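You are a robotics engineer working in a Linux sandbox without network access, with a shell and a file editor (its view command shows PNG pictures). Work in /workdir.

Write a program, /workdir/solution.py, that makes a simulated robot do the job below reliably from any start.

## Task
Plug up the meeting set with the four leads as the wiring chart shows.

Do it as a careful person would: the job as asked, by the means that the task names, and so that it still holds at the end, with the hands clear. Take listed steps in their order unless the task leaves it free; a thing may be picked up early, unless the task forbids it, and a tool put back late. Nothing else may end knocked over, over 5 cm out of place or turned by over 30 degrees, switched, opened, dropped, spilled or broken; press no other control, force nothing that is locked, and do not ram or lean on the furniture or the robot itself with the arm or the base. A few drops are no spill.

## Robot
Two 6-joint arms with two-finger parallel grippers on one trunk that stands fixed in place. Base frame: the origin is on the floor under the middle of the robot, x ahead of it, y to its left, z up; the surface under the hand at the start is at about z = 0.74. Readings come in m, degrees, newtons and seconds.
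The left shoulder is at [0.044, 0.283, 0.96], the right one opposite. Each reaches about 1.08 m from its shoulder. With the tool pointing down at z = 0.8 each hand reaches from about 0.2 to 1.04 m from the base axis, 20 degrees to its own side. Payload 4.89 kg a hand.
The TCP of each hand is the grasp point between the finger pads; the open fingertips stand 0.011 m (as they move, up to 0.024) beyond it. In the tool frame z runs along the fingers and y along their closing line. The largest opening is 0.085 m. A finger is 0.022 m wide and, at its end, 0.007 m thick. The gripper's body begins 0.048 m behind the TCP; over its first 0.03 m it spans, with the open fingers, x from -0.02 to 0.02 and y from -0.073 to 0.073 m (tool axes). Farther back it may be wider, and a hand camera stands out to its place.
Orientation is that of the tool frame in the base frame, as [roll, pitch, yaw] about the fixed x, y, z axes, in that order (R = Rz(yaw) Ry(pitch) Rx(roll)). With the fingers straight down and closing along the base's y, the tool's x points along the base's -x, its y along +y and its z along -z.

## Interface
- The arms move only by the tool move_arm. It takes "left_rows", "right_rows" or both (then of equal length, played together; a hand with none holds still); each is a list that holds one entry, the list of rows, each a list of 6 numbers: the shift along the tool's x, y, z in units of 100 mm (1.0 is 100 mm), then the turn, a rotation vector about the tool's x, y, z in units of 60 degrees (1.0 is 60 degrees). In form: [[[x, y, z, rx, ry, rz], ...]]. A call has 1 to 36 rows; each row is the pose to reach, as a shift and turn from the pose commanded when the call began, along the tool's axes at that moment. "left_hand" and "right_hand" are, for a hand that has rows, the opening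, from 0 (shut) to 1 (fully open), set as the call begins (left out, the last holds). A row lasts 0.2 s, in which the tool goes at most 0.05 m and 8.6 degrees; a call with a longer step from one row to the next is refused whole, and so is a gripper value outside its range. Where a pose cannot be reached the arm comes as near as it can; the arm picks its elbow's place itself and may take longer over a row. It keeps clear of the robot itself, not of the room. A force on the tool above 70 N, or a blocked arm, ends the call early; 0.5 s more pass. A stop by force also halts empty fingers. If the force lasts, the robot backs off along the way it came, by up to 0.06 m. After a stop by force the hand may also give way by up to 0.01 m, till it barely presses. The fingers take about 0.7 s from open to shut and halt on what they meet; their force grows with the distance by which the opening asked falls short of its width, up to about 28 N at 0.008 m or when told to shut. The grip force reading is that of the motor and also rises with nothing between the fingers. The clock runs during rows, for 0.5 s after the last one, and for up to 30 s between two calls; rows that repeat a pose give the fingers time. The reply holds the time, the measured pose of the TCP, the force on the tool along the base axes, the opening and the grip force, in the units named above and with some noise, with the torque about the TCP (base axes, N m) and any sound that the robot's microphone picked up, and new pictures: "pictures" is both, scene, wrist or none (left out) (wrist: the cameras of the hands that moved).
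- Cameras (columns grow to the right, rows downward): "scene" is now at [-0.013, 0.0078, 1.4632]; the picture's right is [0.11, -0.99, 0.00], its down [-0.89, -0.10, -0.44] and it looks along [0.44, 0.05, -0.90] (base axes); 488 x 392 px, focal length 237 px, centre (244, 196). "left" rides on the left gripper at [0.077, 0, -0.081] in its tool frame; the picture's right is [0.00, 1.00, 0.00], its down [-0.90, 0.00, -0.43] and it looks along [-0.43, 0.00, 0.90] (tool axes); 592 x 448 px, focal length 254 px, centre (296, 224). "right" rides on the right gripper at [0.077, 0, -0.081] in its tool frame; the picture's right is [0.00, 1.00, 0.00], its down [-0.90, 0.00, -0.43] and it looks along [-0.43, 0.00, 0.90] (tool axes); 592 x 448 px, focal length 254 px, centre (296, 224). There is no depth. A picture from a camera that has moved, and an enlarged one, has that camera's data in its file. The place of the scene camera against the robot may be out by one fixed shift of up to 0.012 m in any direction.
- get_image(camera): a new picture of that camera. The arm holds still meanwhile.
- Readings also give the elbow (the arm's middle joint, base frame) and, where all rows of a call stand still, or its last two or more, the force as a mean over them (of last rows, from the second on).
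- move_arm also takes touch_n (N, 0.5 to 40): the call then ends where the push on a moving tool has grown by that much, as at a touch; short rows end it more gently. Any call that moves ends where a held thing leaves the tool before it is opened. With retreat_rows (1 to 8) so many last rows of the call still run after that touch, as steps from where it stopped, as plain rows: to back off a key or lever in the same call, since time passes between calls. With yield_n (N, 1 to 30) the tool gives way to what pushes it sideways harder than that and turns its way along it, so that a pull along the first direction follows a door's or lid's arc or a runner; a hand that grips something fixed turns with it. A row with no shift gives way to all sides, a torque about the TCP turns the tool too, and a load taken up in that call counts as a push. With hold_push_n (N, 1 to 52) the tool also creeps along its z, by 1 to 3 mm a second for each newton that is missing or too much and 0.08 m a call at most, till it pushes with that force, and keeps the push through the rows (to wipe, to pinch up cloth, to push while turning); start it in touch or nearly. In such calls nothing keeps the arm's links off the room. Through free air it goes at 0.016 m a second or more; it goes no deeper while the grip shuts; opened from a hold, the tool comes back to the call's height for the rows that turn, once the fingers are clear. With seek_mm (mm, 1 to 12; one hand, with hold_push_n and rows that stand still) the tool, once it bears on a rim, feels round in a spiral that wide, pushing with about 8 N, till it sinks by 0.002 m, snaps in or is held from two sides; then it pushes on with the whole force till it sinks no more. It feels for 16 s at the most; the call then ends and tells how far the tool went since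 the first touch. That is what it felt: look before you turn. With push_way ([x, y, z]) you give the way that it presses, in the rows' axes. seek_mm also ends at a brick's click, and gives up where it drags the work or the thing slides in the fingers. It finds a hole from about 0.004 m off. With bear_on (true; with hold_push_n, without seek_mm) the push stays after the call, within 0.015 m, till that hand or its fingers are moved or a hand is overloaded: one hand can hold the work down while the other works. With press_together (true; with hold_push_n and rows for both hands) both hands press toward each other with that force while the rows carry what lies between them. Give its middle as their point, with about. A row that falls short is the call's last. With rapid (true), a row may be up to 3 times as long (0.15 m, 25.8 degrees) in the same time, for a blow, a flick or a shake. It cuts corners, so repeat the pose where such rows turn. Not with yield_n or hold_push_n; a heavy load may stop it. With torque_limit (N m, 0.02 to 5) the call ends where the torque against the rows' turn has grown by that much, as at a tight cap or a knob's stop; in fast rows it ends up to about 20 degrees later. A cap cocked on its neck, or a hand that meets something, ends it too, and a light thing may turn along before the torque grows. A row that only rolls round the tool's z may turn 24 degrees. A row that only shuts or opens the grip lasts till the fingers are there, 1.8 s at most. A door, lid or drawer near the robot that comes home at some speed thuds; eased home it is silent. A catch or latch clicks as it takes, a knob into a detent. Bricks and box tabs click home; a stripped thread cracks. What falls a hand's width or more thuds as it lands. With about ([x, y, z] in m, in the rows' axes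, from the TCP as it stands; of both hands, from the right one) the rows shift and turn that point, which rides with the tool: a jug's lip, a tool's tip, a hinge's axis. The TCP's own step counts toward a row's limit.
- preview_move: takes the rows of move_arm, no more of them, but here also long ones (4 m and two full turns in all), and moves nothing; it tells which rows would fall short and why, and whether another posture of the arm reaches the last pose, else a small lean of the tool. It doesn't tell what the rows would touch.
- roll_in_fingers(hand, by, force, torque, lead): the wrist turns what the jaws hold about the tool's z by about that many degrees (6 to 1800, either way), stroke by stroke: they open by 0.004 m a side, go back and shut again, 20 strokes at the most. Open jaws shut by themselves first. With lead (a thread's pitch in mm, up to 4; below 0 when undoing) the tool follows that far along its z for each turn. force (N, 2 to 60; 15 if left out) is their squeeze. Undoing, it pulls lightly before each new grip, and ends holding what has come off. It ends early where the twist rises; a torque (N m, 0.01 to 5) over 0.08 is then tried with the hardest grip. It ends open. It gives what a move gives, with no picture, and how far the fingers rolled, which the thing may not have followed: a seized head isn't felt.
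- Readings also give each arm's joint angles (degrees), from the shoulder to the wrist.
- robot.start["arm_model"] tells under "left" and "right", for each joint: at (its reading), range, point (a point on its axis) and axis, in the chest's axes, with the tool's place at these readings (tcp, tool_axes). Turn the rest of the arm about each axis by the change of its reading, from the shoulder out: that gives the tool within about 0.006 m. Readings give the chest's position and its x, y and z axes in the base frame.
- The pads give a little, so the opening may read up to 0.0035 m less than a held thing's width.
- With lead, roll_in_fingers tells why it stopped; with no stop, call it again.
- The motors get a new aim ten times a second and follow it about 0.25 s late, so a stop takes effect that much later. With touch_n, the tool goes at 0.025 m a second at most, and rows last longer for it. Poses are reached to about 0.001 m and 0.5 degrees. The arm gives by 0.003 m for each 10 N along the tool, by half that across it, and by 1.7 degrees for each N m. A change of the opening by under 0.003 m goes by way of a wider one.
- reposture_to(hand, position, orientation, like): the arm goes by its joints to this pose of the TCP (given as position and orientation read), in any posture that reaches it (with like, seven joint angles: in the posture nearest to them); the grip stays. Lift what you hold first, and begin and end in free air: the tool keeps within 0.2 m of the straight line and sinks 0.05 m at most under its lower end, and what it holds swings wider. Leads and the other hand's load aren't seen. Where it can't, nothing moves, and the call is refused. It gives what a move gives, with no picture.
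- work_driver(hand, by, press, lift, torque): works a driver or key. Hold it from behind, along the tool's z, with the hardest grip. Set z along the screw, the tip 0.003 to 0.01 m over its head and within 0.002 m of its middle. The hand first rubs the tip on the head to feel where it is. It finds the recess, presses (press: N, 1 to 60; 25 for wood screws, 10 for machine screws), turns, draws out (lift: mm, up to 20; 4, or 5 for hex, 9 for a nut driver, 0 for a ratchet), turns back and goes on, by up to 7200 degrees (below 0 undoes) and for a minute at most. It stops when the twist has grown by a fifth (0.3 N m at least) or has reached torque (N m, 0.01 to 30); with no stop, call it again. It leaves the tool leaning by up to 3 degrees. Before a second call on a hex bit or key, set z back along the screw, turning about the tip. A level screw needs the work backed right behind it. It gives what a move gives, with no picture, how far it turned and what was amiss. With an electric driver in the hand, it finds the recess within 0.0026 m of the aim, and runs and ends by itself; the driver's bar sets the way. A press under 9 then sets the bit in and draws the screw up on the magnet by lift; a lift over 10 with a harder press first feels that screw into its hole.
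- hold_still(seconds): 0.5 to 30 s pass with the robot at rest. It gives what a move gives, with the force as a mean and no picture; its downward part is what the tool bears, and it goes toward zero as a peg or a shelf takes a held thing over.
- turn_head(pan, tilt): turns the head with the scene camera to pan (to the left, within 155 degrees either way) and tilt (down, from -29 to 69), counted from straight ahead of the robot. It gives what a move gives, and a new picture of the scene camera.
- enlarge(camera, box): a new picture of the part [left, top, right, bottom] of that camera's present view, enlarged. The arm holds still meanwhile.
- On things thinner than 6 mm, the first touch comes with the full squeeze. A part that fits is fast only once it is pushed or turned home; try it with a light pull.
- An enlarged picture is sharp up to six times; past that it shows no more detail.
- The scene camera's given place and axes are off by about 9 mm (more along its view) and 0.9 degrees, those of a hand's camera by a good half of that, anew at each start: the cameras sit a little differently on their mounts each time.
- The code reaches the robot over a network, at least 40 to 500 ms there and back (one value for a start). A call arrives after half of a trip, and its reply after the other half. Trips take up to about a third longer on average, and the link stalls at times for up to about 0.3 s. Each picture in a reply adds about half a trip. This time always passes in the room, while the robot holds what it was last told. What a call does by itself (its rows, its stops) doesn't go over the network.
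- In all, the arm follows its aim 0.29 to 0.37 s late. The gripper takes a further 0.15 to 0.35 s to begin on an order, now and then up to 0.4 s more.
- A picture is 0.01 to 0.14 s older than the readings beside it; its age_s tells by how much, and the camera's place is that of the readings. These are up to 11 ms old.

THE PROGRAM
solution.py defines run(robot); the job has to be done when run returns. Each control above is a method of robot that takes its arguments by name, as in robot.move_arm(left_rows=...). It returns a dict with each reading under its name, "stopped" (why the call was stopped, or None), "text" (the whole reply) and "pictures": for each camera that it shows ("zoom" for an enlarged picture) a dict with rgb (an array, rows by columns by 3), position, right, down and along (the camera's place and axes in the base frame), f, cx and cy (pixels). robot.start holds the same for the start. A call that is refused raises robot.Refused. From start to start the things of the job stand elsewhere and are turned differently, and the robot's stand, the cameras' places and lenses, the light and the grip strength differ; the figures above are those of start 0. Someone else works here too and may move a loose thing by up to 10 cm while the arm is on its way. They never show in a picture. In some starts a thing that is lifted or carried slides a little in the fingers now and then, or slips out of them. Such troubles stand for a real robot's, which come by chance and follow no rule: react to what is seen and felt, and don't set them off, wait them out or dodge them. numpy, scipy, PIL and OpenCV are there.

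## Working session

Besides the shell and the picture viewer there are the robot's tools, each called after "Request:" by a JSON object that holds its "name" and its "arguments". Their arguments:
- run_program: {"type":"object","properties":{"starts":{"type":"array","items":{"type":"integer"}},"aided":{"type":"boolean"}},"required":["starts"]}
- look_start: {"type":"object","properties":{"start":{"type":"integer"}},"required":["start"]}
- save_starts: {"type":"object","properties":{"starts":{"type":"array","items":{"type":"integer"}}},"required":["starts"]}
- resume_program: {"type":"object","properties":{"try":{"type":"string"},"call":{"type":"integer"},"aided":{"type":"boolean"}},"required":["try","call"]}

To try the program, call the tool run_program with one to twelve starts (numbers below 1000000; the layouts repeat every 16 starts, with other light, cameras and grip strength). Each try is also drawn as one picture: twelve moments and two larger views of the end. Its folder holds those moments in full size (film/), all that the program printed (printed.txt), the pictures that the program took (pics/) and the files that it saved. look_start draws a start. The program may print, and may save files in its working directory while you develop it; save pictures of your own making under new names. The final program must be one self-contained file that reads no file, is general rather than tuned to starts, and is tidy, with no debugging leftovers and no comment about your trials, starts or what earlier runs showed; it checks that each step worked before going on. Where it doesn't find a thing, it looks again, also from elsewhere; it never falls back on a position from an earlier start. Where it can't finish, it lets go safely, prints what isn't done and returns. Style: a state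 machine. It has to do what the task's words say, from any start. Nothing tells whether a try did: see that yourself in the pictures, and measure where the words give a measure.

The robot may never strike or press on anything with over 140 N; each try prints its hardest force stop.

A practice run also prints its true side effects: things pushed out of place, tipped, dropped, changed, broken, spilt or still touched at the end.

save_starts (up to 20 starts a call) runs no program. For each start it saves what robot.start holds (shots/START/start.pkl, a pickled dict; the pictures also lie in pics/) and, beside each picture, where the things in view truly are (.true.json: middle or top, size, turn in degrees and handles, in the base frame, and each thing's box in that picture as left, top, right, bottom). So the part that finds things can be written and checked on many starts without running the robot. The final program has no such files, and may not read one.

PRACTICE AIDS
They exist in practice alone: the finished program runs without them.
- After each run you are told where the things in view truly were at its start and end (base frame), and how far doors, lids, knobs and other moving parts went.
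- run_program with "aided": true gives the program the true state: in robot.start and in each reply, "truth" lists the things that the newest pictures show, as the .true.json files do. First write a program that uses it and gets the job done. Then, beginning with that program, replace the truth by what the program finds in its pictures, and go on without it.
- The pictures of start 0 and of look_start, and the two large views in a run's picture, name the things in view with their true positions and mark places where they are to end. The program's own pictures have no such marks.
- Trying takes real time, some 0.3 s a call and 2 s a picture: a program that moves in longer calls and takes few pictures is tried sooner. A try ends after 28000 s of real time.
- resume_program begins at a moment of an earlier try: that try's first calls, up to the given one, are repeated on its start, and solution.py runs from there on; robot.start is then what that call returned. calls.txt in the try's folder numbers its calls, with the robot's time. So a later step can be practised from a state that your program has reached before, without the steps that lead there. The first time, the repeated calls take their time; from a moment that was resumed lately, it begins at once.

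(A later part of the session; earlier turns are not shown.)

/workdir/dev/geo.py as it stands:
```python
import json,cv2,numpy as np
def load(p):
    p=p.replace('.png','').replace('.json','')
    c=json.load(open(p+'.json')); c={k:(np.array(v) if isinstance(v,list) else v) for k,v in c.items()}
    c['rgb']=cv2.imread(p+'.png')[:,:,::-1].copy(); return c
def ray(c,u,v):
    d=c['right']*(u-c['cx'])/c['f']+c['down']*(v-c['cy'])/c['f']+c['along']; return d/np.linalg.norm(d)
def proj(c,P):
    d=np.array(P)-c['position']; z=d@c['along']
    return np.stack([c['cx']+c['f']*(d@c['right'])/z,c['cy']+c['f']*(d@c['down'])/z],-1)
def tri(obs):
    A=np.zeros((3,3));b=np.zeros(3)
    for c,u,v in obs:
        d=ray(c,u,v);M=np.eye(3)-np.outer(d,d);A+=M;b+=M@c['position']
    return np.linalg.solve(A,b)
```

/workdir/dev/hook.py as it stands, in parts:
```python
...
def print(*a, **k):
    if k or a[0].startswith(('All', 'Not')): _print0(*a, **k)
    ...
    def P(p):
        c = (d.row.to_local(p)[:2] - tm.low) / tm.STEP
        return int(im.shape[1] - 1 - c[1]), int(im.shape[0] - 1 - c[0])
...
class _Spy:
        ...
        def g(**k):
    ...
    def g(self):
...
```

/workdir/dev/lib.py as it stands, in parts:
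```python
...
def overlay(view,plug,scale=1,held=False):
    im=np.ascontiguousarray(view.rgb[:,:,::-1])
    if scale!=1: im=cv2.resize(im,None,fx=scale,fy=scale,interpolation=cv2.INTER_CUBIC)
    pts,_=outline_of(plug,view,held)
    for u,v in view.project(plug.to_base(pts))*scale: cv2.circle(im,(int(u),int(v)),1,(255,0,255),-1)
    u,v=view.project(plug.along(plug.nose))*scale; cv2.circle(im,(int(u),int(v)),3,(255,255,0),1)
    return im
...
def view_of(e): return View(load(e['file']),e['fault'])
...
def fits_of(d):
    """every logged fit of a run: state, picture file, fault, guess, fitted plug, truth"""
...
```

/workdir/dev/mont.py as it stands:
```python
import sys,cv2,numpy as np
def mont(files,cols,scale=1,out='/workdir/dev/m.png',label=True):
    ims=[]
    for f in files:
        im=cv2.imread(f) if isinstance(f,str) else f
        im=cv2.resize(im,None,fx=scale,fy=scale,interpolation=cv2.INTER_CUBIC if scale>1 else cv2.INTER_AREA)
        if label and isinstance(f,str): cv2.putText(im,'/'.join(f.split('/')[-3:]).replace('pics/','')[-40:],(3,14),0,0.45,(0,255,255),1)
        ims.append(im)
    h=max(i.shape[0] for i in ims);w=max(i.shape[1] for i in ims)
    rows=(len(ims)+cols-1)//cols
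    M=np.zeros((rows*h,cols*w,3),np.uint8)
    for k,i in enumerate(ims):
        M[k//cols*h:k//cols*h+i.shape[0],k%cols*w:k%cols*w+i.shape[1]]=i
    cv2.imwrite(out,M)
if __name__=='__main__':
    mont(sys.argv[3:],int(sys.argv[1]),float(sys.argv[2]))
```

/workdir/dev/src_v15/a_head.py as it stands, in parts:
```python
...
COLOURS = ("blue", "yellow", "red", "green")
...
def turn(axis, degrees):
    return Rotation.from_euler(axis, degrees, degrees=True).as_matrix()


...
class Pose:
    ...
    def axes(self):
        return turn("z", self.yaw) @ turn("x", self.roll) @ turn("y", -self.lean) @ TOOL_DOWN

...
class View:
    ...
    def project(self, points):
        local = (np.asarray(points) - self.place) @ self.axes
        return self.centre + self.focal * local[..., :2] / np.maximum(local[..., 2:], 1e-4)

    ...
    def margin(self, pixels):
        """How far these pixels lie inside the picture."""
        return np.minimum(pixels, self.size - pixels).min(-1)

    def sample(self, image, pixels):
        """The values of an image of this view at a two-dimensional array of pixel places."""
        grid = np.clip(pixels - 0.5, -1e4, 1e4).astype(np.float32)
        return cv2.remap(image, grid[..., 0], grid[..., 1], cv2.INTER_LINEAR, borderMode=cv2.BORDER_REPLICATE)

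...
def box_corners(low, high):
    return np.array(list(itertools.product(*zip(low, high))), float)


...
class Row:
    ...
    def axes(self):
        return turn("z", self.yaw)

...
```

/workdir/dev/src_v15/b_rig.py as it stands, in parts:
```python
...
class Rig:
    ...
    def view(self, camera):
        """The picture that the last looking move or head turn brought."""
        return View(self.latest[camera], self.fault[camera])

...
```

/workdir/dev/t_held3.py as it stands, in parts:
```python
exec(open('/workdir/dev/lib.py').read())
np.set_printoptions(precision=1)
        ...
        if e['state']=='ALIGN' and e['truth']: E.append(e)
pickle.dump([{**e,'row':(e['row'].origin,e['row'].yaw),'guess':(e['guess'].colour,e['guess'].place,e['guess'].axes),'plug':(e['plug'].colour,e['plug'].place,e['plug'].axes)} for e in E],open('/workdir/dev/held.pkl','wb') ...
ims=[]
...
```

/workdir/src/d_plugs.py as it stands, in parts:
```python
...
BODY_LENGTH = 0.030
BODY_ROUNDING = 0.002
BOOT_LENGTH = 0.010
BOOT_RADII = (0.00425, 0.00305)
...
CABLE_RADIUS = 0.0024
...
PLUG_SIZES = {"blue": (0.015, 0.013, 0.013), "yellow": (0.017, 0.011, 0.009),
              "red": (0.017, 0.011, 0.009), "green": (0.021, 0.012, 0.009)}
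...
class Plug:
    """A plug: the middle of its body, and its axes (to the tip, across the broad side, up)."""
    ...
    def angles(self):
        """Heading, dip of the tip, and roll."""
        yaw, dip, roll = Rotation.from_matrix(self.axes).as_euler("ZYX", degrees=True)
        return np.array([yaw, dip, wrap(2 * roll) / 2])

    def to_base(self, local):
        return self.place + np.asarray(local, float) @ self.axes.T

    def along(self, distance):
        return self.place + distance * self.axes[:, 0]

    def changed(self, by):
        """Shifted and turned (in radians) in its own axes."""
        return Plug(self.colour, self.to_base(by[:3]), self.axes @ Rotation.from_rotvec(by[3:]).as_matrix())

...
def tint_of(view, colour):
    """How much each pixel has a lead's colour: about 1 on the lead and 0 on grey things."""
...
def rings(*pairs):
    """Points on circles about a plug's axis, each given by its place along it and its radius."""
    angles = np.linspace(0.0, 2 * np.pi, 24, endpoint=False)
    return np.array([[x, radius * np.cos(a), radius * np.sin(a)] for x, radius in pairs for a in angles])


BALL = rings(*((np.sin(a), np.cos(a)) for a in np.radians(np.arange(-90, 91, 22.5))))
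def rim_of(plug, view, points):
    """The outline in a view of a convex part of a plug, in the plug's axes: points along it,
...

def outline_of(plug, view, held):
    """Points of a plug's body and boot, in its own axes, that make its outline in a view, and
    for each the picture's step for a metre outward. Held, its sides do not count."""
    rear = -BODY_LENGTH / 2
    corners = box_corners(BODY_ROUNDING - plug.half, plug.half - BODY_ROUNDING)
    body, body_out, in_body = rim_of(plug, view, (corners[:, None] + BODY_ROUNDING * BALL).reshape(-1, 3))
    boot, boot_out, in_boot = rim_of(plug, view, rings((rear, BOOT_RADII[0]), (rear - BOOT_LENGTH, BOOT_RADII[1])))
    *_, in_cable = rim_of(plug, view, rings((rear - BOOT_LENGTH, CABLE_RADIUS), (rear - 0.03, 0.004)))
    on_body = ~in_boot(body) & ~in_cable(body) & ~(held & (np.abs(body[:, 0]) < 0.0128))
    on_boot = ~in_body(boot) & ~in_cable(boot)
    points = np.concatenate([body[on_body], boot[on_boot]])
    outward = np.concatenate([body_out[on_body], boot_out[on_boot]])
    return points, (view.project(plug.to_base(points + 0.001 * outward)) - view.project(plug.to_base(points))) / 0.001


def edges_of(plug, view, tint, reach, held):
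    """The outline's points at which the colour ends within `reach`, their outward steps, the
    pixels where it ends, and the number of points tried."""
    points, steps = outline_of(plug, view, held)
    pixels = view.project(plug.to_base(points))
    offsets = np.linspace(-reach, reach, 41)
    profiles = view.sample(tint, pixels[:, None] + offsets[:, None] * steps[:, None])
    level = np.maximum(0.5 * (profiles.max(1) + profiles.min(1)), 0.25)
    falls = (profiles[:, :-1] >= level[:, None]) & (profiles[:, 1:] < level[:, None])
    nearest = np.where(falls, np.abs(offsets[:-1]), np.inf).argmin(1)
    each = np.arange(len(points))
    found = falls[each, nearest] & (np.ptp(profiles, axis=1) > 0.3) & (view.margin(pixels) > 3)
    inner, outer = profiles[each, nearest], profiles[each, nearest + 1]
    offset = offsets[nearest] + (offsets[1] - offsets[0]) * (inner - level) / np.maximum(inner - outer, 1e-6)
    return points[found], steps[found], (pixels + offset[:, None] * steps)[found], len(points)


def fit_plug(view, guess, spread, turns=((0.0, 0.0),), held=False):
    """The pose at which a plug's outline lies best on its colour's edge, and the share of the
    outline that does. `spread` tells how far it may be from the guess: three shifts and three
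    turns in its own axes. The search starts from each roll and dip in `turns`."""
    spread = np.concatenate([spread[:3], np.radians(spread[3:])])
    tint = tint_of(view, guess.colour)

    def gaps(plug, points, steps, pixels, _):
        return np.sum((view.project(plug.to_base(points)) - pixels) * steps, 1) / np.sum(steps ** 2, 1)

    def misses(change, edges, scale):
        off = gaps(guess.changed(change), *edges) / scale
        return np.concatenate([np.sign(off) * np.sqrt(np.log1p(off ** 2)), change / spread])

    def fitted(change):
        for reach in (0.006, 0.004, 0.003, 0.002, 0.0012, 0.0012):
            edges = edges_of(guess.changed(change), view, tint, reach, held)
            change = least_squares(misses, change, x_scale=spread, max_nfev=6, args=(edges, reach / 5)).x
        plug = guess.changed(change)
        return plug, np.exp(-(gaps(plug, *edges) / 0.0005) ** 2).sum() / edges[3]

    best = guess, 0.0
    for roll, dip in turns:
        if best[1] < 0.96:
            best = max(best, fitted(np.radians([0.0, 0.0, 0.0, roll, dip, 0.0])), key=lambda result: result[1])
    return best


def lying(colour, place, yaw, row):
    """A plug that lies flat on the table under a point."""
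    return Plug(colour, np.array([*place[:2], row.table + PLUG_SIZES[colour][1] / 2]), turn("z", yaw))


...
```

View /workdir/dev/m.png

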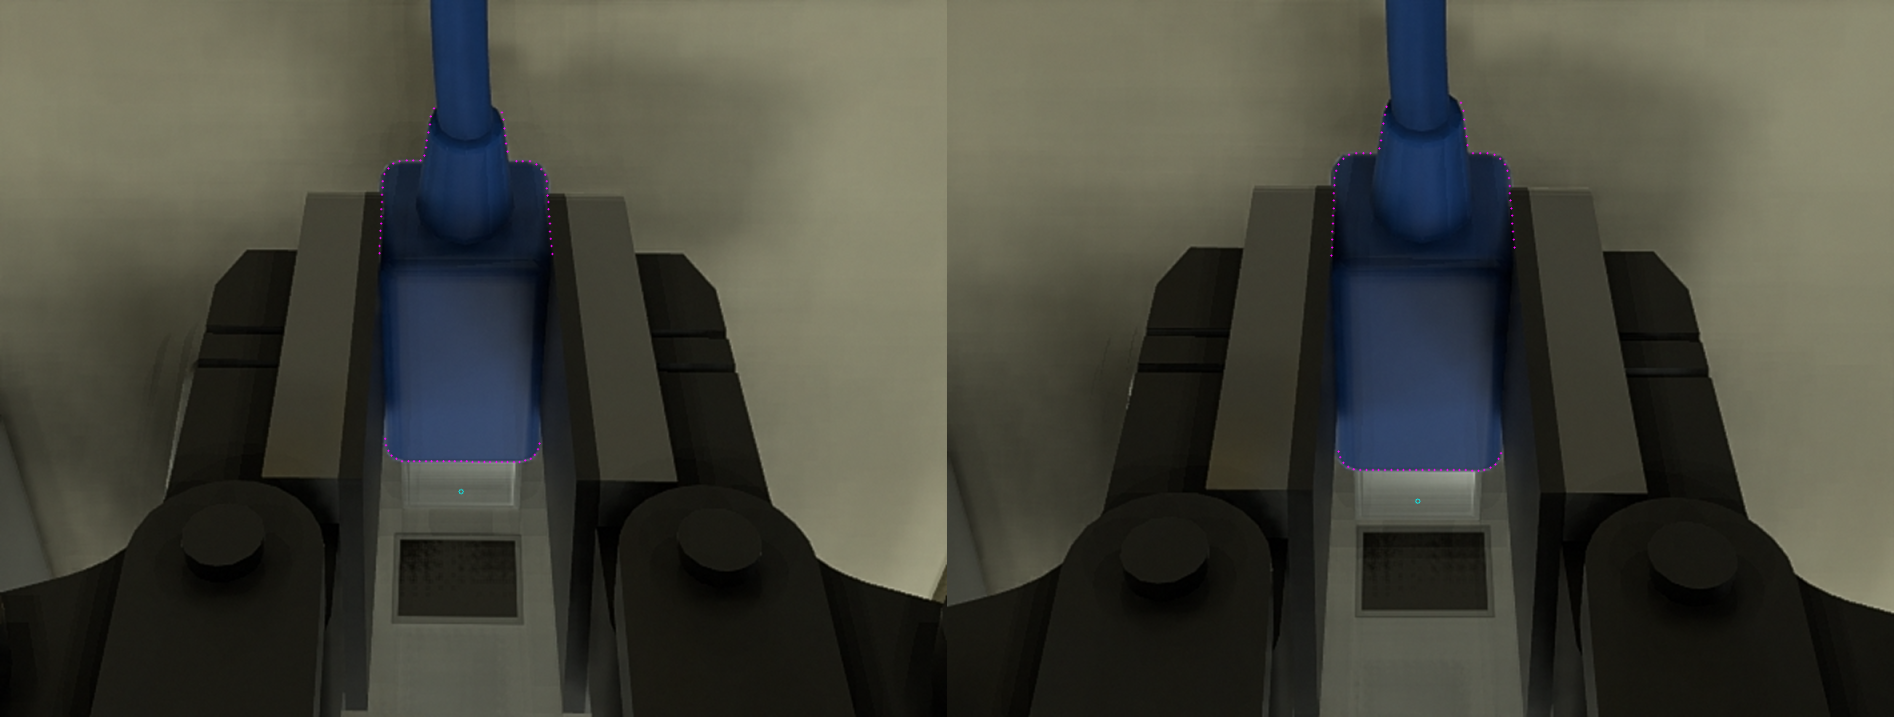

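```bash
cd /workdir && nproc && cat > dev/t_held4.py <<'EOF'
exec(open('/workdir/dev/lib.py').read())
np.set_printoptions(precision=1)
from multiprocessing import Pool
E=pickle.load(open('/workdir/dev/held.pkl','rb'))
# only first looks after a grasp: guess comes from the grasp
def first(i):
    e=E[i]
    return e['nth']==0 and not (i and E[i-1]['run']==e['run'] and e['call']-E[i-1]['call']<8)
E=[e for i,e in enumerate(E) if first(i)]
_out=outline_of
def make_outline(front):
    def f(plug,view,held):
        pts,steps=_out(plug,view,held)
        if front:
            keep=~((pts[:,0]>0)&(np.abs(pts[:,1])>plug.width/2-0.003))
            if front>1: keep&=~((pts[:,0]>-0.0155)&(pts[:,0]<0)&(np.abs(pts[:,1])>plug.width/2-0.002)&(pts[:,2]>-0.002))
            return pts[keep],steps[keep]
        return pts,steps
    return f
def fit2(view,guess,spread,swell,sight):
    spread=np.concatenate([spread[:3],np.radians(spread[3:]),[swell]])
    tint=tint_of(view,guess.colour)
    los=(guess.place-view.place)@guess.axes; los/=np.linalg.norm(los)
    def gaps(plug,points,steps,pixels,_):
        return np.sum((view.project(plug.to_base(points))-pixels)*steps,1)/np.sum(steps**2,1)
    def misses(change,edges,scale):
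        off=(gaps(guess.changed(change[:6]),*edges)+change[6])/scale
        return np.concatenate([np.sign(off)*np.sqrt(np.log1p(off**2)),change/spread,[change[:3]@los/sight]])
    change=np.zeros(7)
    for reach in (0.006,0.004,0.003,0.002,0.0012,0.0012):
        edges=edges_of(guess.changed(change[:6]),view,tint,reach,True)
        change=least_squares(misses,change,x_scale=spread,max_nfev=6,args=(edges,reach/5)).x
    plug=guess.changed(change[:6])
    return plug,np.exp(-((gaps(plug,*edges)+change[6])/0.0005)**2).sum()/edges[3],change[6]
VAR=[(0,1e-7,1),(1,1e-7,1),(2,1e-7,1),(0,3e-4,1),(1,3e-4,1),(1,3e-4,0.002),(1,3e-4,0.001),(0,3e-4,0.001),(1,1e-7,0.0005)]
def one(e):
    global outline_of
    v=view_of(e); g=Plug(*e['guess']); out=[]
    off=(PLUG_SIZES[g.colour][2]-0.010)/2
    def err(p): return (p.along(off)-e['truth'][0])@turn('z',p.angles[0])*1000
    out.append([*err(g),1,0,g.angles[1]])
    for front,swell,sight in VAR:
        outline_of=make_outline(front)
        p,s,w=fit2(v,g,np.array([0.004,0.001,0.004,1.5,15,1.5]),swell,sight)
        out.append([*err(p),s,w*1000,p.angles[1]])
    return np.array(out)
with Pool(4) as P: R=np.array(P.map(one,E))
pickle.dump((E,R),open('/workdir/dev/held_res.pkl','wb'))
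col=np.array([e['guess'][0] for e in E]); good=R[:,1,3]>0.8
for k,name in enumerate(['guess']+VAR):
    print(name)
    for c in COLOURS:
        a=R[good&(col==c),k]
        print('   %-7s'%c,len(a),'mean',a[:,:3].mean(0),'sd',a[:,:3].std(0),'max z %.1f'%np.abs(a[:,2]).max(),'swell %.2f'%a[:,4].mean())
EOF
time python3 dev/t_held4.py
```

```text
2
guess
   blue    38 mean [ 0.5  0.2 -0.5] sd [0.7 0.3 0.6] max z 1.9 swell 0.00
   yellow  33 mean [ 1.3  0.2 -1.9] sd [1.1 0.4 0.6] max z 3.3 swell 0.00
   red     32 mean [ 0.5  0.2 -0.6] sd [0.6 0.3 0.5] max z 1.7 swell 0.00
   green   30 mean [ 1.   0.1 -1.5] sd [1.  0.4 0.5] max z 2.3 swell 0.00
(0, 1e-07, 1)
   blue    38 mean [ 1.8  0.3 -1.2] sd [1.3 0.6 1.2] max z 3.6 swell -0.00
   yellow  33 mean [ 1.6  0.1 -1.1] sd [0.9 0.6 0.6] max z 2.1 swell -0.00
   red     32 mean [ 0.6  0.2 -0.4] sd [0.8 0.7 0.6] max z 1.5 swell -0.00
   green   30 mean [ 1.1  0.1 -0.7] sd [0.9 0.8 0.5] max z 1.7 swell -0.00
(1, 1e-07, 1)
   blue    38 mean [ 1.2  0.1 -0.7] sd [0.8 0.6 0.7] max z 3.0 swell -0.00
   yellow  33 mean [ 1.4 -0.  -1. ] sd [0.7 0.6 0.6] max z 2.6 swell -0.00
   red     32 mean [ 0.6  0.2 -0.3] sd [0.8 0.7 0.6] max z 1.5 swell -0.00
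   green   30 mean [ 1.1  0.1 -0.7] sd [0.9 0.8 0.5] max z 1.6 swell -0.00
(2, 1e-07, 1)
   blue    38 mean [ 1.   0.1 -0.6] sd [0.7 0.6 0.4] max z 1.5 swell -0.00
   yellow  33 mean [ 1.4  0.  -1. ] sd [0.7 0.6 0.5] max z 2.1 swell -0.00
   red     32 mean [ 0.7  0.2 -0.4] sd [0.8 0.7 0.5] max z 1.5 swell -0.00
   green   30 mean [ 1.2  0.1 -0.8] sd [0.9 0.8 0.5] max z 1.6 swell -0.00
(0, 0.0003, 1)
   blue    38 mean [ 0.9  0.2 -0.5] sd [1.  0.6 0.8] max z 2.2 swell -0.07
   yellow  33 mean [ 1.1  0.  -0.7] sd [0.7 0.6 0.6] max z 1.7 swell -0.04
   red     32 mean [ 0.3  0.2 -0.1] sd [0.8 0.7 0.6] max z 1.2 swell -0.03
   green   30 mean [ 0.6  0.1 -0.3] sd [1.  0.8 0.5] max z 1.2 swell -0.06
(1, 0.0003, 1)
   blue    38 mean [ 0.6  0.1 -0.2] sd [0.8 0.6 0.6] max z 1.9 swell -0.05
   yellow  33 mean [ 0.9 -0.  -0.6] sd [0.7 0.6 0.7] max z 2.3 swell -0.05
   red     32 mean [ 0.2  0.2 -0. ] sd [0.8 0.7 0.6] max z 1.2 swell -0.04
   green   30 mean [ 0.6  0.1 -0.3] sd [1.  0.8 0.5] max z 1.1 swell -0.06
(1, 0.0003, 0.002)
   blue    38 mean [ 0.6  0.1 -0.2] sd [0.7 0.6 0.4] max z 1.5 swell -0.05
   yellow  33 mean [ 1.3 -0.  -0.9] sd [0.7 0.6 0.5] max z 1.9 swell -0.02
   red     32 mean [ 0.4  0.2 -0.2] sd [0.7 0.7 0.6] max z 1.3 swell -0.02
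   green   30 mean [ 0.9  0.1 -0.5] sd [1.  0.8 0.4] max z 1.2 swell -0.04
(1, 0.0003, 0.001)
   blue    38 mean [ 0.6  0.1 -0.2] sd [0.7 0.6 0.4] max z 1.3 swell -0.05
   yellow  33 mean [ 1.5  0.  -1.1] sd [0.8 0.6 0.5] max z 2.2 swell 0.01
   red     32 mean [ 0.6  0.2 -0.3] sd [0.7 0.7 0.6] max z 1.5 swell -0.01
   green   30 mean [ 1.1  0.1 -0.7] sd [1.  0.8 0.4] max z 1.5 swell -0.01
(0, 0.0003, 0.001)
   blue    38 mean [ 0.7  0.2 -0.3] sd [0.7 0.6 0.5] max z 1.3 swell -0.08
   yellow  33 mean [ 1.6  0.  -1.1] sd [0.8 0.6 0.6] max z 2.2 swell 0.00
   red     32 mean [ 0.6  0.2 -0.3] sd [0.7 0.7 0.6] max z 1.5 swell -0.01
   green   30 mean [ 1.2  0.1 -0.8] sd [1.  0.8 0.4] max z 1.5 swell -0.01
(1, 1e-07, 0.0005)
   blue    38 mean [ 0.7  0.1 -0.3] sd [0.7 0.6 0.4] max z 1.5 swell -0.00
   yellow  33 mean [ 1.6  0.  -1.2] sd [0.8 0.6 0.5] max z 2.2 swell 0.00
   red     32 mean [ 0.6  0.2 -0.4] sd [0.7 0.7 0.6] max z 1.5 swell -0.00
   green   30 mean [ 1.3  0.1 -0.9] sd [0.9 0.8 0.4] max z 1.6 swell 0.00
real	1m39.700s
user	2m59.537s
sys	0m12.359s
```

```bash
cd /workdir && python3 - <<'EOF'
import json
t=json.load(open('shots/0/pics/000_scene.true.json'))
t=t if isinstance(t,list) else t.get('things',t)
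for x in t:
    if 'plug' in x['name']: print({k:v for k,v in x.items() if k!='box'})
EOF
sed -i 's/^VAR=.*/VAR=[(3,1e-7,1),(3,1e-4,1),(3,3e-4,1),(3,3e-4,0.003),(2,3e-4,1)]/' dev/t_held4.py
python3 - <<'EOF'
s=open('/workdir/dev/t_held4.py').read()
s=s.replace("            return pts[keep],steps[keep]","            if front==3: keep=~((np.abs(pts[:,1])>plug.width/2-0.0025)&(pts[:,2]>-0.002))\n            return pts[keep],steps[keep]")
open('/workdir/dev/t_held4.py','w').write(s)
EOF
python3 dev/t_held4.py | tail -25
```

```text
{'name': 'blue plug', 'centre': [0.415, 0.101, 0.746], 'size': [0.015, 0.013, 0.053], 'yaw': -85.0, 'tilt': 90, 'foot_top_z': [0.74, 0.753]}
{'name': 'blue plug', 'centre': [0.423, 0.011, 0.746], 'size': [0.015, 0.013, 0.053], 'yaw': -85.0, 'tilt': 90, 'foot_top_z': [0.74, 0.753]}
{'name': 'yellow plug', 'centre': [0.335, 0.28, 0.745], 'size': [0.017, 0.011, 0.049], 'yaw': -87.0, 'tilt': 90, 'foot_top_z': [0.74, 0.751]}
{'name': 'yellow plug', 'centre': [0.34, 0.19, 0.745], 'size': [0.017, 0.011, 0.049], 'yaw': -87.0, 'tilt': 90, 'foot_top_z': [0.74, 0.751]}
{'name': 'red plug', 'centre': [0.385, -0.177, 0.745], 'size': [0.017, 0.011, 0.049], 'yaw': -120.0, 'tilt': 90, 'foot_top_z': [0.74, 0.751]}
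{'name': 'red plug', 'centre': [0.34, -0.255, 0.745], 'size': [0.017, 0.011, 0.049], 'yaw': -120.0, 'tilt': 90, 'foot_top_z': [0.74, 0.751]}
{'name': 'green plug', 'centre': [0.302, 0.006, 0.746], 'size': [0.021, 0.012, 0.049], 'yaw': -60.0, 'tilt': 90, 'foot_top_z': [0.74, 0.752]}
{'name': 'green plug', 'centre': [0.347, -0.072, 0.746], 'size': [0.021, 0.012, 0.049], 'yaw': -61.0, 'tilt': 89, 'foot_top_z': [0.74, 0.753]}
(3, 1e-07, 1)
   blue    38 mean [ 1.4  0.2 -0.9] sd [1.1 0.6 0.8] max z 3.1 swell -0.00
   yellow  33 mean [ 1.5  0.  -1.1] sd [0.7 0.6 0.5] max z 2.1 swell -0.00
   red     32 mean [ 0.7  0.2 -0.4] sd [0.8 0.7 0.5] max z 1.5 swell -0.00
   green   30 mean [ 1.2  0.1 -0.8] sd [0.9 0.8 0.5] max z 1.6 swell -0.00
(3, 0.0001, 1)
   blue    38 mean [ 1.2  0.2 -0.7] sd [1.  0.6 0.8] max z 2.6 swell -0.02
   yellow  33 mean [ 1.3  0.  -0.9] sd [0.7 0.6 0.5] max z 1.9 swell -0.02
   red     32 mean [ 0.5  0.2 -0.3] sd [0.8 0.7 0.5] max z 1.5 swell -0.02
   green   30 mean [ 1.   0.1 -0.6] sd [1.  0.8 0.5] max z 1.4 swell -0.03
(3, 0.0003, 1)
   blue    38 mean [ 0.8  0.2 -0.4] sd [0.9 0.6 0.7] max z 2.0 swell -0.06
   yellow  33 mean [ 1.   0.  -0.7] sd [0.7 0.6 0.5] max z 1.7 swell -0.05
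   red     32 mean [ 0.3  0.2 -0.1] sd [0.8 0.7 0.5] max z 1.4 swell -0.04
   green   30 mean [ 0.6  0.1 -0.4] sd [1.  0.8 0.4] max z 1.1 swell -0.07
(3, 0.0003, 0.003)
   blue    38 mean [ 0.7  0.2 -0.3] sd [0.8 0.6 0.5] max z 1.5 swell -0.06
   yellow  33 mean [ 1.2  0.  -0.8] sd [0.7 0.6 0.5] max z 1.9 swell -0.03
   red     32 mean [ 0.4  0.2 -0.2] sd [0.7 0.7 0.5] max z 1.4 swell -0.03
   green   30 mean [ 0.8  0.1 -0.5] sd [1.  0.8 0.4] max z 1.2 swell -0.05
(2, 0.0003, 1)
   blue    38 mean [ 0.5  0.1 -0.1] sd [0.8 0.6 0.5] max z 1.2 swell -0.05
   yellow  33 mean [ 0.9 -0.  -0.6] sd [0.7 0.6 0.6] max z 1.7 swell -0.05
   red     32 mean [ 0.3  0.2 -0.1] sd [0.8 0.7 0.5] max z 1.4 swell -0.04
   green   30 mean [ 0.6  0.1 -0.4] sd [1.  0.8 0.4] max z 1.1 swell -0.07
```

```bash
cd /workdir && python3 - <<'EOF'
s=open('src/d_plugs.py').read()
old=s[s.index('def outline_of'):s.index('def edges_of')]
new='''def outline_of(plug, view, held):
    """Points of a plug's body and boot, in its own axes, that make its outline in a view, and
    for each the picture's step for a metre outward. Held, the pads hide its upper sides."""
    rear = -BODY_LENGTH / 2
    corners = box_corners(BODY_ROUNDING - plug.half, plug.half - BODY_ROUNDING)
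    body, body_out, in_body = rim_of(plug, view, (corners[:, None] + BODY_ROUNDING * BALL).reshape(-1, 3))
    boot, boot_out, in_boot = rim_of(plug, view, rings((rear, BOOT_RADII[0]), (rear - BOOT_LENGTH, BOOT_RADII[1])))
    *_, in_cable = rim_of(plug, view, rings((rear - BOOT_LENGTH, CABLE_RADIUS), (rear - 0.03, 0.004)))
    by_pads = (np.abs(body[:, 1]) > plug.width / 2 - 0.003) & ((body[:, 2] > -0.002) | (body[:, 0] > -0.0128))
    on_body = ~in_boot(body) & ~in_cable(body) & ~(held & by_pads)
    on_boot = ~in_body(boot) & ~in_cable(boot)
    points = np.concatenate([body[on_body], boot[on_boot]])
    outward = np.concatenate([body_out[on_body], boot_out[on_boot]])
    return points, (view.project(plug.to_base(points + 0.001 * outward)) - view.project(plug.to_base(points))) / 0.001


'''
s=s.replace(old,new)
old=s[s.index('def fit_plug'):s.index('def lying')]
new='''def fit_plug(view, guess, spread, starts=((0.0, 0.0, 0.0),), held=False):
    """The pose at which a plug's outline lies best on its colour's edge, and the share of the
    outline that does. `spread` tells how far it may be from the guess: three shifts and three
    turns in its own axes. The search begins at each shift ahead, roll and dip in `starts`.
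    A seventh unknown is how far shade on the rim draws the colour's edge inward."""
    spread = np.array([*spread[:3], *np.radians(spread[3:]), 0.0003])
    tint = tint_of(view, guess.colour)

    def gaps(change, points, steps, pixels, _):
        offsets = view.project(guess.changed(change[:6]).to_base(points)) - pixels
        return np.sum(offsets * steps, 1) / np.sum(steps ** 2, 1) - change[6]

    def misses(change, edges, scale):
        off = gaps(change, *edges) / scale
        return np.concatenate([np.sign(off) * np.sqrt(np.log1p(off ** 2)), change / spread])

    def fitted(change):
        for reach in (0.006, 0.004, 0.003, 0.002, 0.0012, 0.0012):
            edges = edges_of(guess.changed(change[:6]), view, tint, reach, held)
            change = least_squares(misses, change, x_scale=spread, max_nfev=6, args=(edges, reach / 5)).x
        return guess.changed(change[:6]), np.exp(-(gaps(change, *edges) / 0.0005) ** 2).sum() / edges[3]

    best = guess, 0.0
    for ahead, roll, dip in starts:
        if best[1] < 0.94:
            plug, share = fitted(np.array([ahead, 0.0, 0.0, np.radians(roll), np.radians(dip), 0.0, 0.0]))
            best = (plug, share) if share > best[1] + 0.03 else best
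    return best


'''
s=s.replace(old,new)
open('src/d_plugs.py','w').write(s)
EOF
cat > dev/t_fit5.py <<'EOF'
exec(open('/workdir/dev/lib.py').read())
np.set_printoptions(precision=1)
from multiprocessing import Pool
state=sys.argv[1]
E=[]
for d in sorted(glob.glob('/workdir/runs/%s_*'%(sys.argv[2] if len(sys.argv)>2 else '01[567]'))):
    for e in fits_of(d):
        if e['state']!=state or not e['truth']: continue
        if state=='INSPECT' and e['nth']!=1: continue
        if state=='ALIGN' and (e['nth'] or (E and E[-1]['run']==e['run'] and e['call']-last<8)): last=e['call']; continue
        last=e['call']; E.append(e)
def one(i):
    e=E[i]; v=view_of(e); g=e['guess']
    if state=='ALIGN': p,s=fit_plug(v,g,np.array([0.004,0.001,0.004,1.5,15,1.5]),[(0,0,d) for d in (0,-20,20,-40,40)],held=True)
    else: p,s=fit_plug(v,g,np.array([0.005,0.005,0.003,15,10,10]),[(0,0,0),(0.006,0,0),(-0.006,0,0),(0,0,12),(0,25,0),(0,-25,0),(0,90,0)])
    off=(PLUG_SIZES[g.colour][2]-0.010)/2
    def err(p): return (p.along(off)-e['truth'][0])@turn('z',p.angles[0])*1000
    return [*err(e['plug']),e['share'],*e['plug'].angles[1:],*err(p),s,*p.angles[1:]]
with Pool(2) as P: R=np.array(P.map(one,range(len(E))))
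col=np.array([e['guess'].colour for e in E])
for e,r in zip(E,R):
    if np.abs(r[6:9]).max()>2.8 or r[9]<0.85 or r[3]<0.85 or abs(r[5])>30 or abs(r[11])>30: print(e['run'],e['call'],e['guess'].colour,r[:3],'%.2f'%r[3],r[4:6],'|',r[6:9],'%.2f'%r[9],r[10:],'tilt',e['truth'][2])
for c in COLOURS:
    a=R[(col==c)&(R[:,9]>0.8)&(R[:,3]>0.8)]
    print('%-7s'%c,len(a),'old',a[:,:3].mean(0),a[:,:3].std(0),'new',a[:,6:9].mean(0),a[:,6:9].std(0),'max z %.1f'%np.abs(a[:,8]).max(),'share %.2f'%a[:,9].mean())
EOF
python3 dev/t_fit5.py ALIGN; python3 dev/t_fit5.py INSPECT
```

```text
016_start13 420 blue [ 6.5  1.1 -5.6] 0.56 [-3.3  0.2] | [ 2.1  0.1 -1.3] 0.58 [0.5 0.1] tilt 87.0
blue    38 old [ 1.8  0.3 -1.1] [1.3 0.6 1.1] new [ 0.5  0.1 -0.1] [0.8 0.6 0.5] max z 1.2 share 1.00
yellow  33 old [ 1.5  0.  -1.1] [0.9 0.6 0.6] new [ 0.9 -0.  -0.6] [0.7 0.6 0.6] max z 1.7 share 1.00
red     32 old [ 0.6  0.2 -0.4] [0.8 0.7 0.6] new [ 0.3  0.2 -0.1] [0.8 0.7 0.5] max z 1.4 share 1.00
green   30 old [ 1.2  0.1 -0.8] [0.9 0.8 0.5] new [ 0.6  0.1 -0.4] [1.  0.8 0.4] max z 1.1 share 1.00
015_start0 71 yellow [ 2.  -0.1 -1.3] 0.99 [0.1 0.1] | [ 3.1  0.  -2.9] 0.99 [-0.9 -0.6] tilt 90.0
015_start1 64 blue [ 2.3  0.7 -0.5] 0.99 [-1.1  0. ] | [ 2.8  0.6 -1.1] 0.99 [-1.6 -0.1] tilt 90.0
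015_start1 82 green [ 2.8  0.1 -2. ] 0.98 [-0.7  0.1] | [ 4.1  0.1 -3.6] 0.99 [-1.1  0.1] tilt 90.0
015_start1 100 green [ 2.2 -1.7 -2. ] 0.99 [-0.8  0. ] | [ 2.9 -1.8 -2.9] 0.99 [-1.1 -0. ] tilt 90.0
015_start1 120 yellow [ 2.  -0.5 -1. ] 0.98 [0.3 0. ] | [ 2.9 -0.5 -2.2] 0.98 [-0.2  0.1] tilt 90.0
015_start2 28 yellow [ 2.4  0.2 -0.9] 0.99 [ 0.  -0.2] | [ 2.9  0.2 -1.6] 0.99 [-0.3 -0.2] tilt 90.0
015_start4 63 blue [1.7 0.4 0.1] 0.99 [-0.2  0.5] | [ 2.9  0.4 -1.4] 0.99 [-1.1  0.5] tilt 90.0
015_start4 82 yellow [ 2.8 -0.6 -1.6] 0.99 [-0.5  0.1] | [ 3.1 -0.7 -1.9] 0.99 [-0.6  0.1] tilt 90.0
015_start4 100 yellow [ 2.1 -0.9 -1.6] 0.99 [-0.5  0. ] | [ 3.  -0.9 -2.9] 0.99 [-1.1 -0. ] tilt 90.0
015_start4 155 green [ 0.8  0.4 -2. ] 0.99 [ 3.2 -0.3] | [ 1.6  0.3 -3. ] 0.99 [ 2.9 -0.3] tilt 86.0
015_start4 173 green [ 1.9  0.7 -2.3] 0.99 [-1.2  0.2] | [ 2.6  0.7 -3.4] 0.99 [-1.5  0.2] tilt 90.0
015_start5 81 yellow [ 2.4  0.3 -1.9] 0.99 [1.4 0.3] | [ 3.   0.3 -2.8] 0.99 [1.  0.3] tilt 89.0
015_start5 211 yellow [ 2.  -0.3 -2. ] 0.99 [-1.9  0.2] | [ 2.5 -0.3 -2.9] 0.99 [-2.4  0.2] tilt 90.0
015_start6 47 yellow [ 1.2 -0.3 -2.1] 0.99 [-1.1  0. ] | [ 2.3 -0.4 -3.3] 0.99 [-1.5  0. ] tilt 90.0
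015_start6 189 blue [-1.  -0.3  5.8] 0.67 [ -1.4 -80.1] | [ 0.1 -0.4  4.9] 0.63 [  0.5 -81.7] tilt 90.0
015_start6 210 blue [ 1.4 -0.2 -0.2] 0.79 [-0.8 -0.2] | [ 1.2 -0.2  0. ] 0.80 [-0.7 -0.2] tilt 90.0
015_start7 64 yellow [ 1.9 -0.1 -2.1] 0.99 [-0.9 -0.1] | [ 2.5  0.  -3. ] 0.99 [-1.4 -0.1] tilt 90.0
016_start11 179 green [ 3.1  0.5 -1. ] 0.98 [-0.5 -0.2] | [ 3.5  0.5 -1.6] 0.98 [-0.7 -0.2] tilt 90.0
016_start12 64 yellow [ 2.5  0.5 -1.6] 0.99 [3.8 0. ] | [ 2.9  0.6 -2.2] 0.99 [ 3.6 -0.1] tilt 86.0
016_start12 161 yellow [ 2.4 -0.6 -0.5] 0.99 [-1.1 -0.1] | [ 3.3 -0.6 -1.7] 0.99 [-1.7 -0.1] tilt 90.0
016_start13 393 blue [-1.7 -0.3 -0.4] 0.85 [  7.1 -86.7] | [-4.5 -0.5  3.2] 0.94 [12.8 89. ] tilt 87.0
016_start13 444 yellow [ 2.4  0.2 -1.6] 0.99 [ 1.9 -0.1] | [ 3.9  0.3 -3.1] 0.99 [ 1.6 -0. ] tilt 87.0
016_start14 170 yellow [ 2.   0.  -2.4] 0.76 [-1.9 -0.7] | [ 2.3  0.  -2.8] 0.76 [-2.1 -0.6] tilt 90.0
016_start14 194 yellow [ 1.  -1.  -1.3] 0.79 [-0.6 -0.3] | [ 0.2 -0.9 -0.3] 0.79 [-0.2 -0.3] tilt 90.0
016_start15 87 green [ 2.5  0.1 -1.2] 1.00 [-1.1  0.1] | [ 2.9  0.1 -1.6] 0.99 [-1.2  0.1] tilt 90.0
016_start15 161 red [ 1.1 -0.2 -0.4] 0.80 [ 9.6 -0.6] | [-0.3 -0.2 -0.7] 0.84 [-1.  -0.3] tilt 90.0
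016_start8 126 yellow [ 1.2 -0.6 -1.4] 0.99 [-1.  -0.2] | [ 2.3 -0.5 -3. ] 0.99 [-1.6 -0.1] tilt 90.0
016_start8 156 green [-9.2  4.6 -0.1] 0.43 [ -4.8 -85.5] | [-1.6 -0.7  0. ] 0.56 [ 3.4 -5.7] tilt 90.0
016_start8 177 green [ 1.5  4.7 -7.9] 0.38 [  4.5 -86.1] | [  1.4   4.4 -12.9] 0.48 [ -1.9 -85.8] tilt 90.0
016_start8 198 green [-5.6  4.9 -0.1] 0.40 [ 17.5 -82.8] | [-2.8 -1.5  2.1] 0.56 [ 6.6 -6.8] tilt 90.0
016_start8 289 green [-0.2  0.4 -1.4] 0.88 [-2.1 89.9] | [1.9 4.7 5.2] 0.46 [20.4 -6.3] tilt 90.0
016_start9 83 blue [ 4.4  0.9 -4.6] 0.46 [-5.7 68.6] | [ 2.1  1.1 -1.5] 0.46 [-4.8 67.2] tilt 90.0
016_start9 92 blue [ 0.9  0.4 -1.2] 0.77 [1.  1.3] | [ 1.4  0.4 -1.9] 0.76 [0.7 1.3] tilt 89.0
blue    40 old [ 0.4  0.1 -0.1] [0.8 0.7 0.7] new [ 1.1  0.1 -1. ] [1.1 0.7 0.9] max z 3.2 share 0.99
yellow  42 old [ 1.5  0.1 -1.4] [0.6 0.5 0.5] new [ 2.1  0.1 -2.1] [0.8 0.5 0.6] max z 3.3 share 0.99
red     31 old [ 0.4  0.  -0.2] [0.7 0.9 0.5] new [ 1. -0. -1.] [0.7 0.9 0.7] max z 2.3 share 0.99
green   32 old [ 1.1  0.4 -1.5] [1.  0.8 0.4] new [ 1.5  0.4 -2. ] [1.  0.8 0.6] max z 3.6 share 0.99
```

```bash
cd /workdir && python3 - <<'EOF'
s=open('src/d_plugs.py').read()
s=s.replace('''    A seventh unknown is how far shade on the rim draws the colour's edge inward."""
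    spread = np.array([*spread[:3], *np.radians(spread[3:]), 0.0003])''','''    A seventh unknown is how far the fingers' shade draws the colour's edge inward."""
    spread = np.array([*spread[:3], *np.radians(spread[3:]), 0.0003 if held else 0.00001])''')
open('src/d_plugs.py','w').write(s)
EOF
cat > dev/t_fit6.py <<'EOF'
exec(open('/workdir/dev/lib.py').read())
np.set_printoptions(precision=1)
ims=[]
for run,call in [('015_start6',189),('016_start13',393),('016_start13',420),('016_start8',156),('016_start8',177),('016_start8',289),('016_start9',83),('016_start14',170),('015_start6',210)]:
    e=[e for e in fits_of('/workdir/runs/'+run) if e['call']==call][0]
    v=view_of(e); g=e['guess']
    p,s=fit_plug(v,g,np.array([0.005,0.005,0.003,15,10,10]),[(0,0,0),(0.006,0,0),(-0.006,0,0),(0,0,12),(0,25,0),(0,-25,0),(0,90,0)],held=e['state']=='ALIGN')
    im=overlay(v,p); 
    for u,w in v.project(g.to_base(outline_of(g,v,False)[0]))[::3]: cv2.circle(im,(int(u),int(w)),1,(255,255,255),-1)
    cv2.putText(im,'%s %d %.2f r%.0f'%(run[4:],call,s,p.angles[2]),(4,24),0,0.8,(0,255,255),2); ims.append(im)
mont(ims,3,0.9)
EOF
python3 dev/t_fit6.py
```

```text
(no output)
```

View /workdir/dev/m.png

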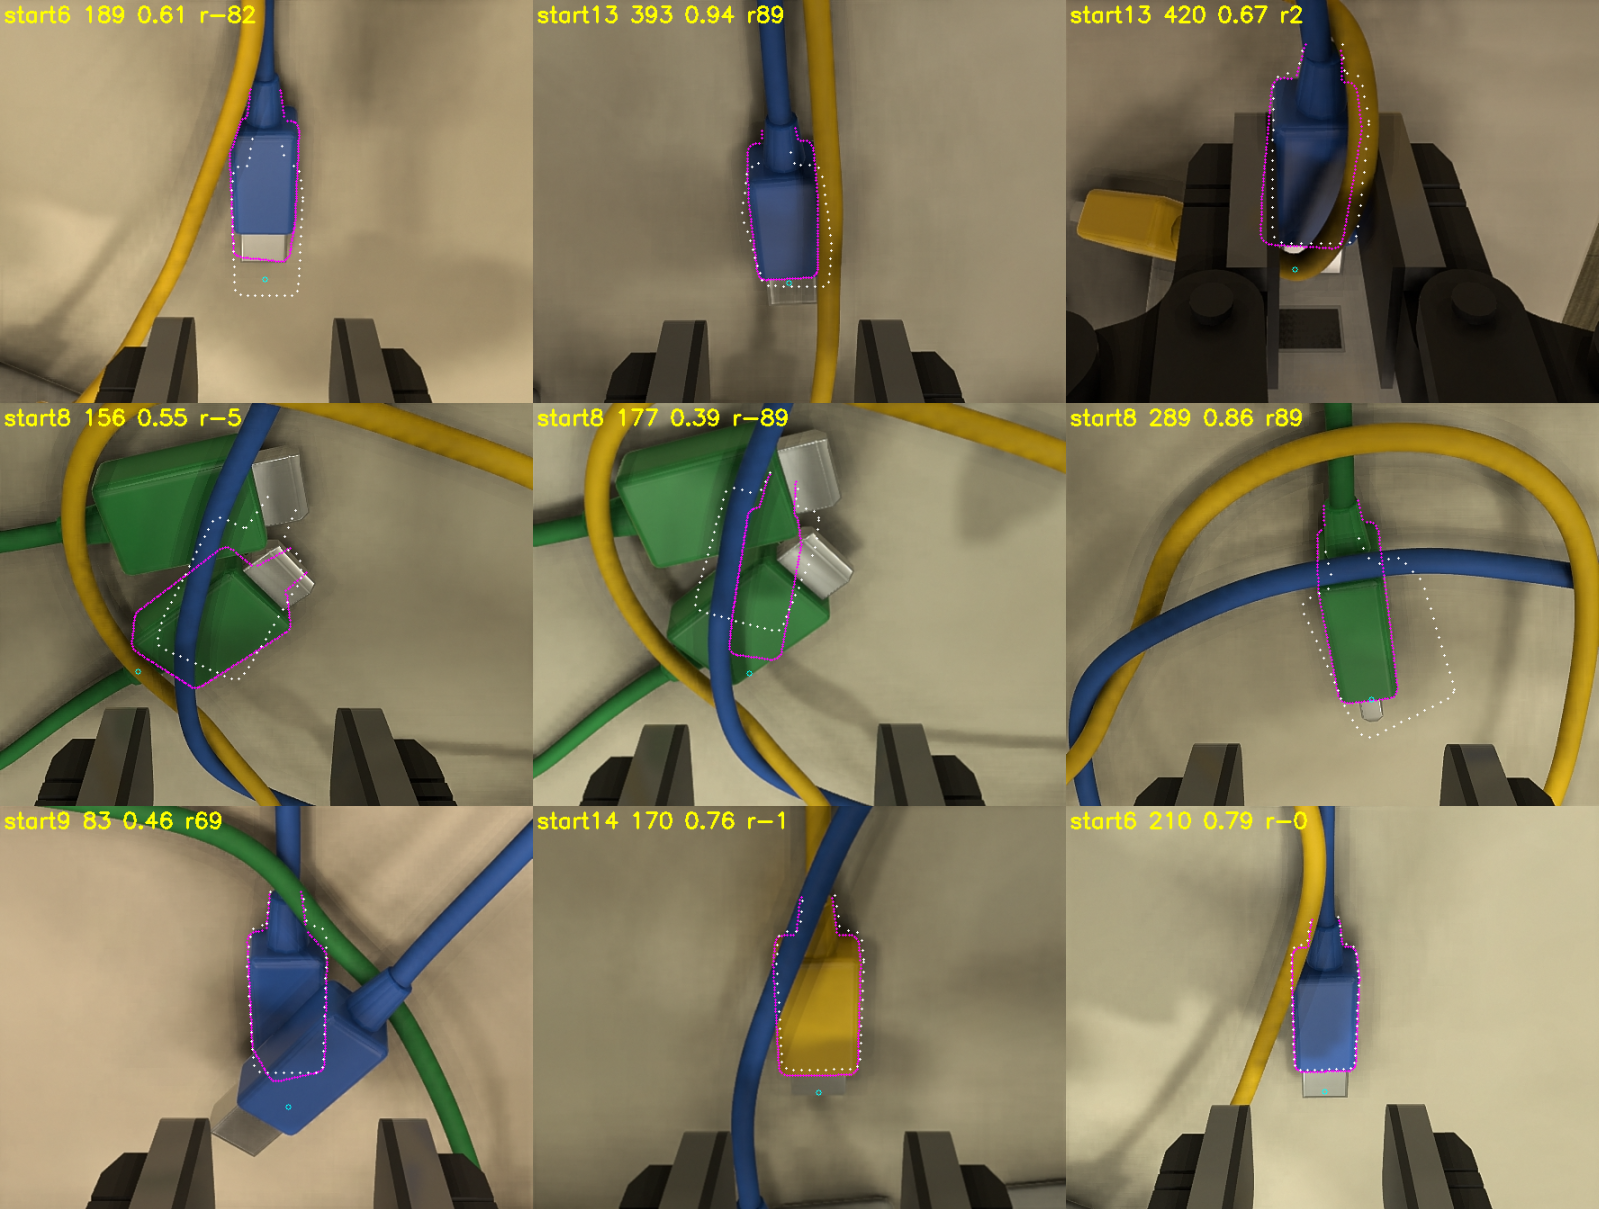

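```bash
cd /workdir && python3 - <<'EOF'
s=open('src/d_plugs.py').read()
old=s[s.index('def edges_of'):s.index('def fit_plug')]
new='''def edges_of(plug, view, tint, others, reach, held):
    """The outline's points at which the colour ends within `reach`, their outward steps, the
    pixels where it ends, and the number of points tried. Points under other leads are left out."""
    points, steps = outline_of(plug, view, held)
    pixels = view.project(plug.to_base(points))
    offsets = np.linspace(-reach, reach, 41)
    profiles = view.sample(tint, pixels[:, None] + offsets[:, None] * steps[:, None])
    level = np.maximum(0.5 * (profiles.max(1) + profiles.min(1)), 0.4)
    falls = (profiles[:, :-1] >= level[:, None]) & (profiles[:, 1:] < level[:, None])
    nearest = np.where(falls, np.abs(offsets[:-1]), np.inf).argmin(1)
    each = np.arange(len(points))
    inner, outer = profiles[each, nearest], profiles[each, nearest + 1]
    offset = offsets[nearest] + (offsets[1] - offsets[0]) * (inner - level) / np.maximum(inner - outer, 1e-6)
    ends = pixels + offset[:, None] * steps
    hidden = view.sample(others, np.stack([pixels, ends + 0.0006 * steps])) > 0.45
    found = falls[each, nearest] & (np.ptp(profiles, axis=1) > 0.3) & (view.margin(pixels) > 3) & ~hidden[1]
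    return points[found], steps[found], ends[found], len(points) - 0.5 * np.sum(hidden[0] & ~found)


'''
s=s.replace(old,new)
s=s.replace('''    tint = tint_of(view, guess.colour)

    def gaps(change''','''    tint = tint_of(view, guess.colour)
    others = np.max([tint_of(view, colour) for colour in COLOURS if colour != guess.colour], 0)

    def gaps(change''')
s=s.replace("view, tint, reach, held)\n            change","view, tint, others, reach, held)\n            change")
open('src/d_plugs.py','w').write(s)
EOF
sed -i 's/np.abs(r\[6:9\]).max()>2.8/np.abs(r[6:9]).max()>3.2/' dev/t_fit5.py
python3 dev/t_fit5.py ALIGN; python3 dev/t_fit5.py INSPECT
```

```text
016_start10 179 yellow [ 1.5  0.2 -0.5] 0.99 [ 0.5 -0.2] | [1.  0.2 0. ] 0.78 [ 0.4 -0.2] tilt 89.0
016_start13 420 blue [ 6.5  1.1 -5.6] 0.56 [-3.3  0.2] | [ 2.4  0.1 -1.5] 0.60 [1.4 0.2] tilt 87.0
016_start9 155 yellow [ 1.1  0.5 -0.9] 0.99 [0.2 0.2] | [ 1.4  0.4 -1.1] 0.60 [0.2 0.1] tilt 90.0
blue    38 old [ 1.8  0.3 -1.1] [1.3 0.6 1.1] new [ 0.5  0.1 -0.1] [0.8 0.6 0.5] max z 1.2 share 1.00
yellow  31 old [ 1.5  0.  -1.1] [0.9 0.6 0.6] new [ 0.9 -0.  -0.7] [0.7 0.6 0.6] max z 1.7 share 1.00
red     32 old [ 0.6  0.2 -0.4] [0.8 0.7 0.6] new [ 0.3  0.2 -0.1] [0.8 0.7 0.5] max z 1.4 share 1.00
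green   30 old [ 1.2  0.1 -0.8] [0.9 0.8 0.5] new [ 0.6  0.1 -0.4] [1.  0.8 0.4] max z 1.1 share 1.00
015_start6 189 blue [-1.  -0.3  5.8] 0.67 [ -1.4 -80.1] | [ 2.  -0.5  0.1] 0.54 [-2.1  3. ] tilt 90.0
015_start6 210 blue [ 1.4 -0.2 -0.2] 0.79 [-0.8 -0.2] | [ 1.1 -0.2  0. ] 0.86 [-0.6 -0.1] tilt 90.0
016_start13 393 blue [-1.7 -0.3 -0.4] 0.85 [  7.1 -86.7] | [-1.4  0.3 -0.2] 0.77 [3.8 0.4] tilt 87.0
016_start13 414 blue [ 1.6  0.2 -2.4] 0.96 [-0.2  0.7] | [ 0.4  0.2 -0.7] 0.75 [ 2.3 -0.3] tilt 87.0
016_start14 170 yellow [ 2.   0.  -2.4] 0.76 [-1.9 -0.7] | [ 1.9  0.1 -2.3] 0.82 [-1.7 -0.5] tilt 90.0
016_start14 194 yellow [ 1.  -1.  -1.3] 0.79 [-0.6 -0.3] | [ 0.7 -1.  -1. ] 0.85 [-0.4 -0.2] tilt 90.0
016_start15 161 red [ 1.1 -0.2 -0.4] 0.80 [ 9.6 -0.6] | [-0.3 -0.2 -0.6] 0.90 [-0.3 -0.2] tilt 90.0
016_start8 156 green [-9.2  4.6 -0.1] 0.43 [ -4.8 -85.5] | [-1.4 -0.4 -0.7] 0.54 [ 0.3 -1. ] tilt 90.0
016_start8 177 green [ 1.5  4.7 -7.9] 0.38 [  4.5 -86.1] | [-4.6  1.1 -5.8] 0.13 [-8.2 33.8] tilt 90.0
016_start8 198 green [-5.6  4.9 -0.1] 0.40 [ 17.5 -82.8] | [-3.1 -1.5  2.5] 0.52 [11.9 -9.6] tilt 90.0
016_start8 289 green [-0.2  0.4 -1.4] 0.88 [-2.1 89.9] | [-0.4  0.3 -1.1] 0.92 [-1.4 89.9] tilt 90.0
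016_start9 83 blue [ 4.4  0.9 -4.6] 0.46 [-5.7 68.6] | [ 1.1  1.5 -0.1] 0.45 [1.  0.6] tilt 90.0
016_start9 92 blue [ 0.9  0.4 -1.2] 0.77 [1.  1.3] | [ 0.8  0.4 -1.2] 0.64 [0.8 1.3] tilt 89.0
blue    38 old [ 0.4  0.1 -0.1] [0.7 0.7 0.6] new [ 0.4  0.1 -0.1] [0.7 0.7 0.6] max z 1.2 share 0.99
yellow  42 old [ 1.5  0.1 -1.4] [0.6 0.5 0.5] new [ 1.5  0.1 -1.4] [0.6 0.5 0.5] max z 2.4 share 0.99
red     31 old [ 0.4  0.  -0.2] [0.7 0.9 0.5] new [ 0.4 -0.  -0.2] [0.7 0.9 0.5] max z 1.3 share 0.99
green   33 old [ 1.1  0.4 -1.5] [1.  0.8 0.4] new [ 1.1  0.4 -1.5] [1.  0.8 0.4] max z 2.4 share 0.99
```

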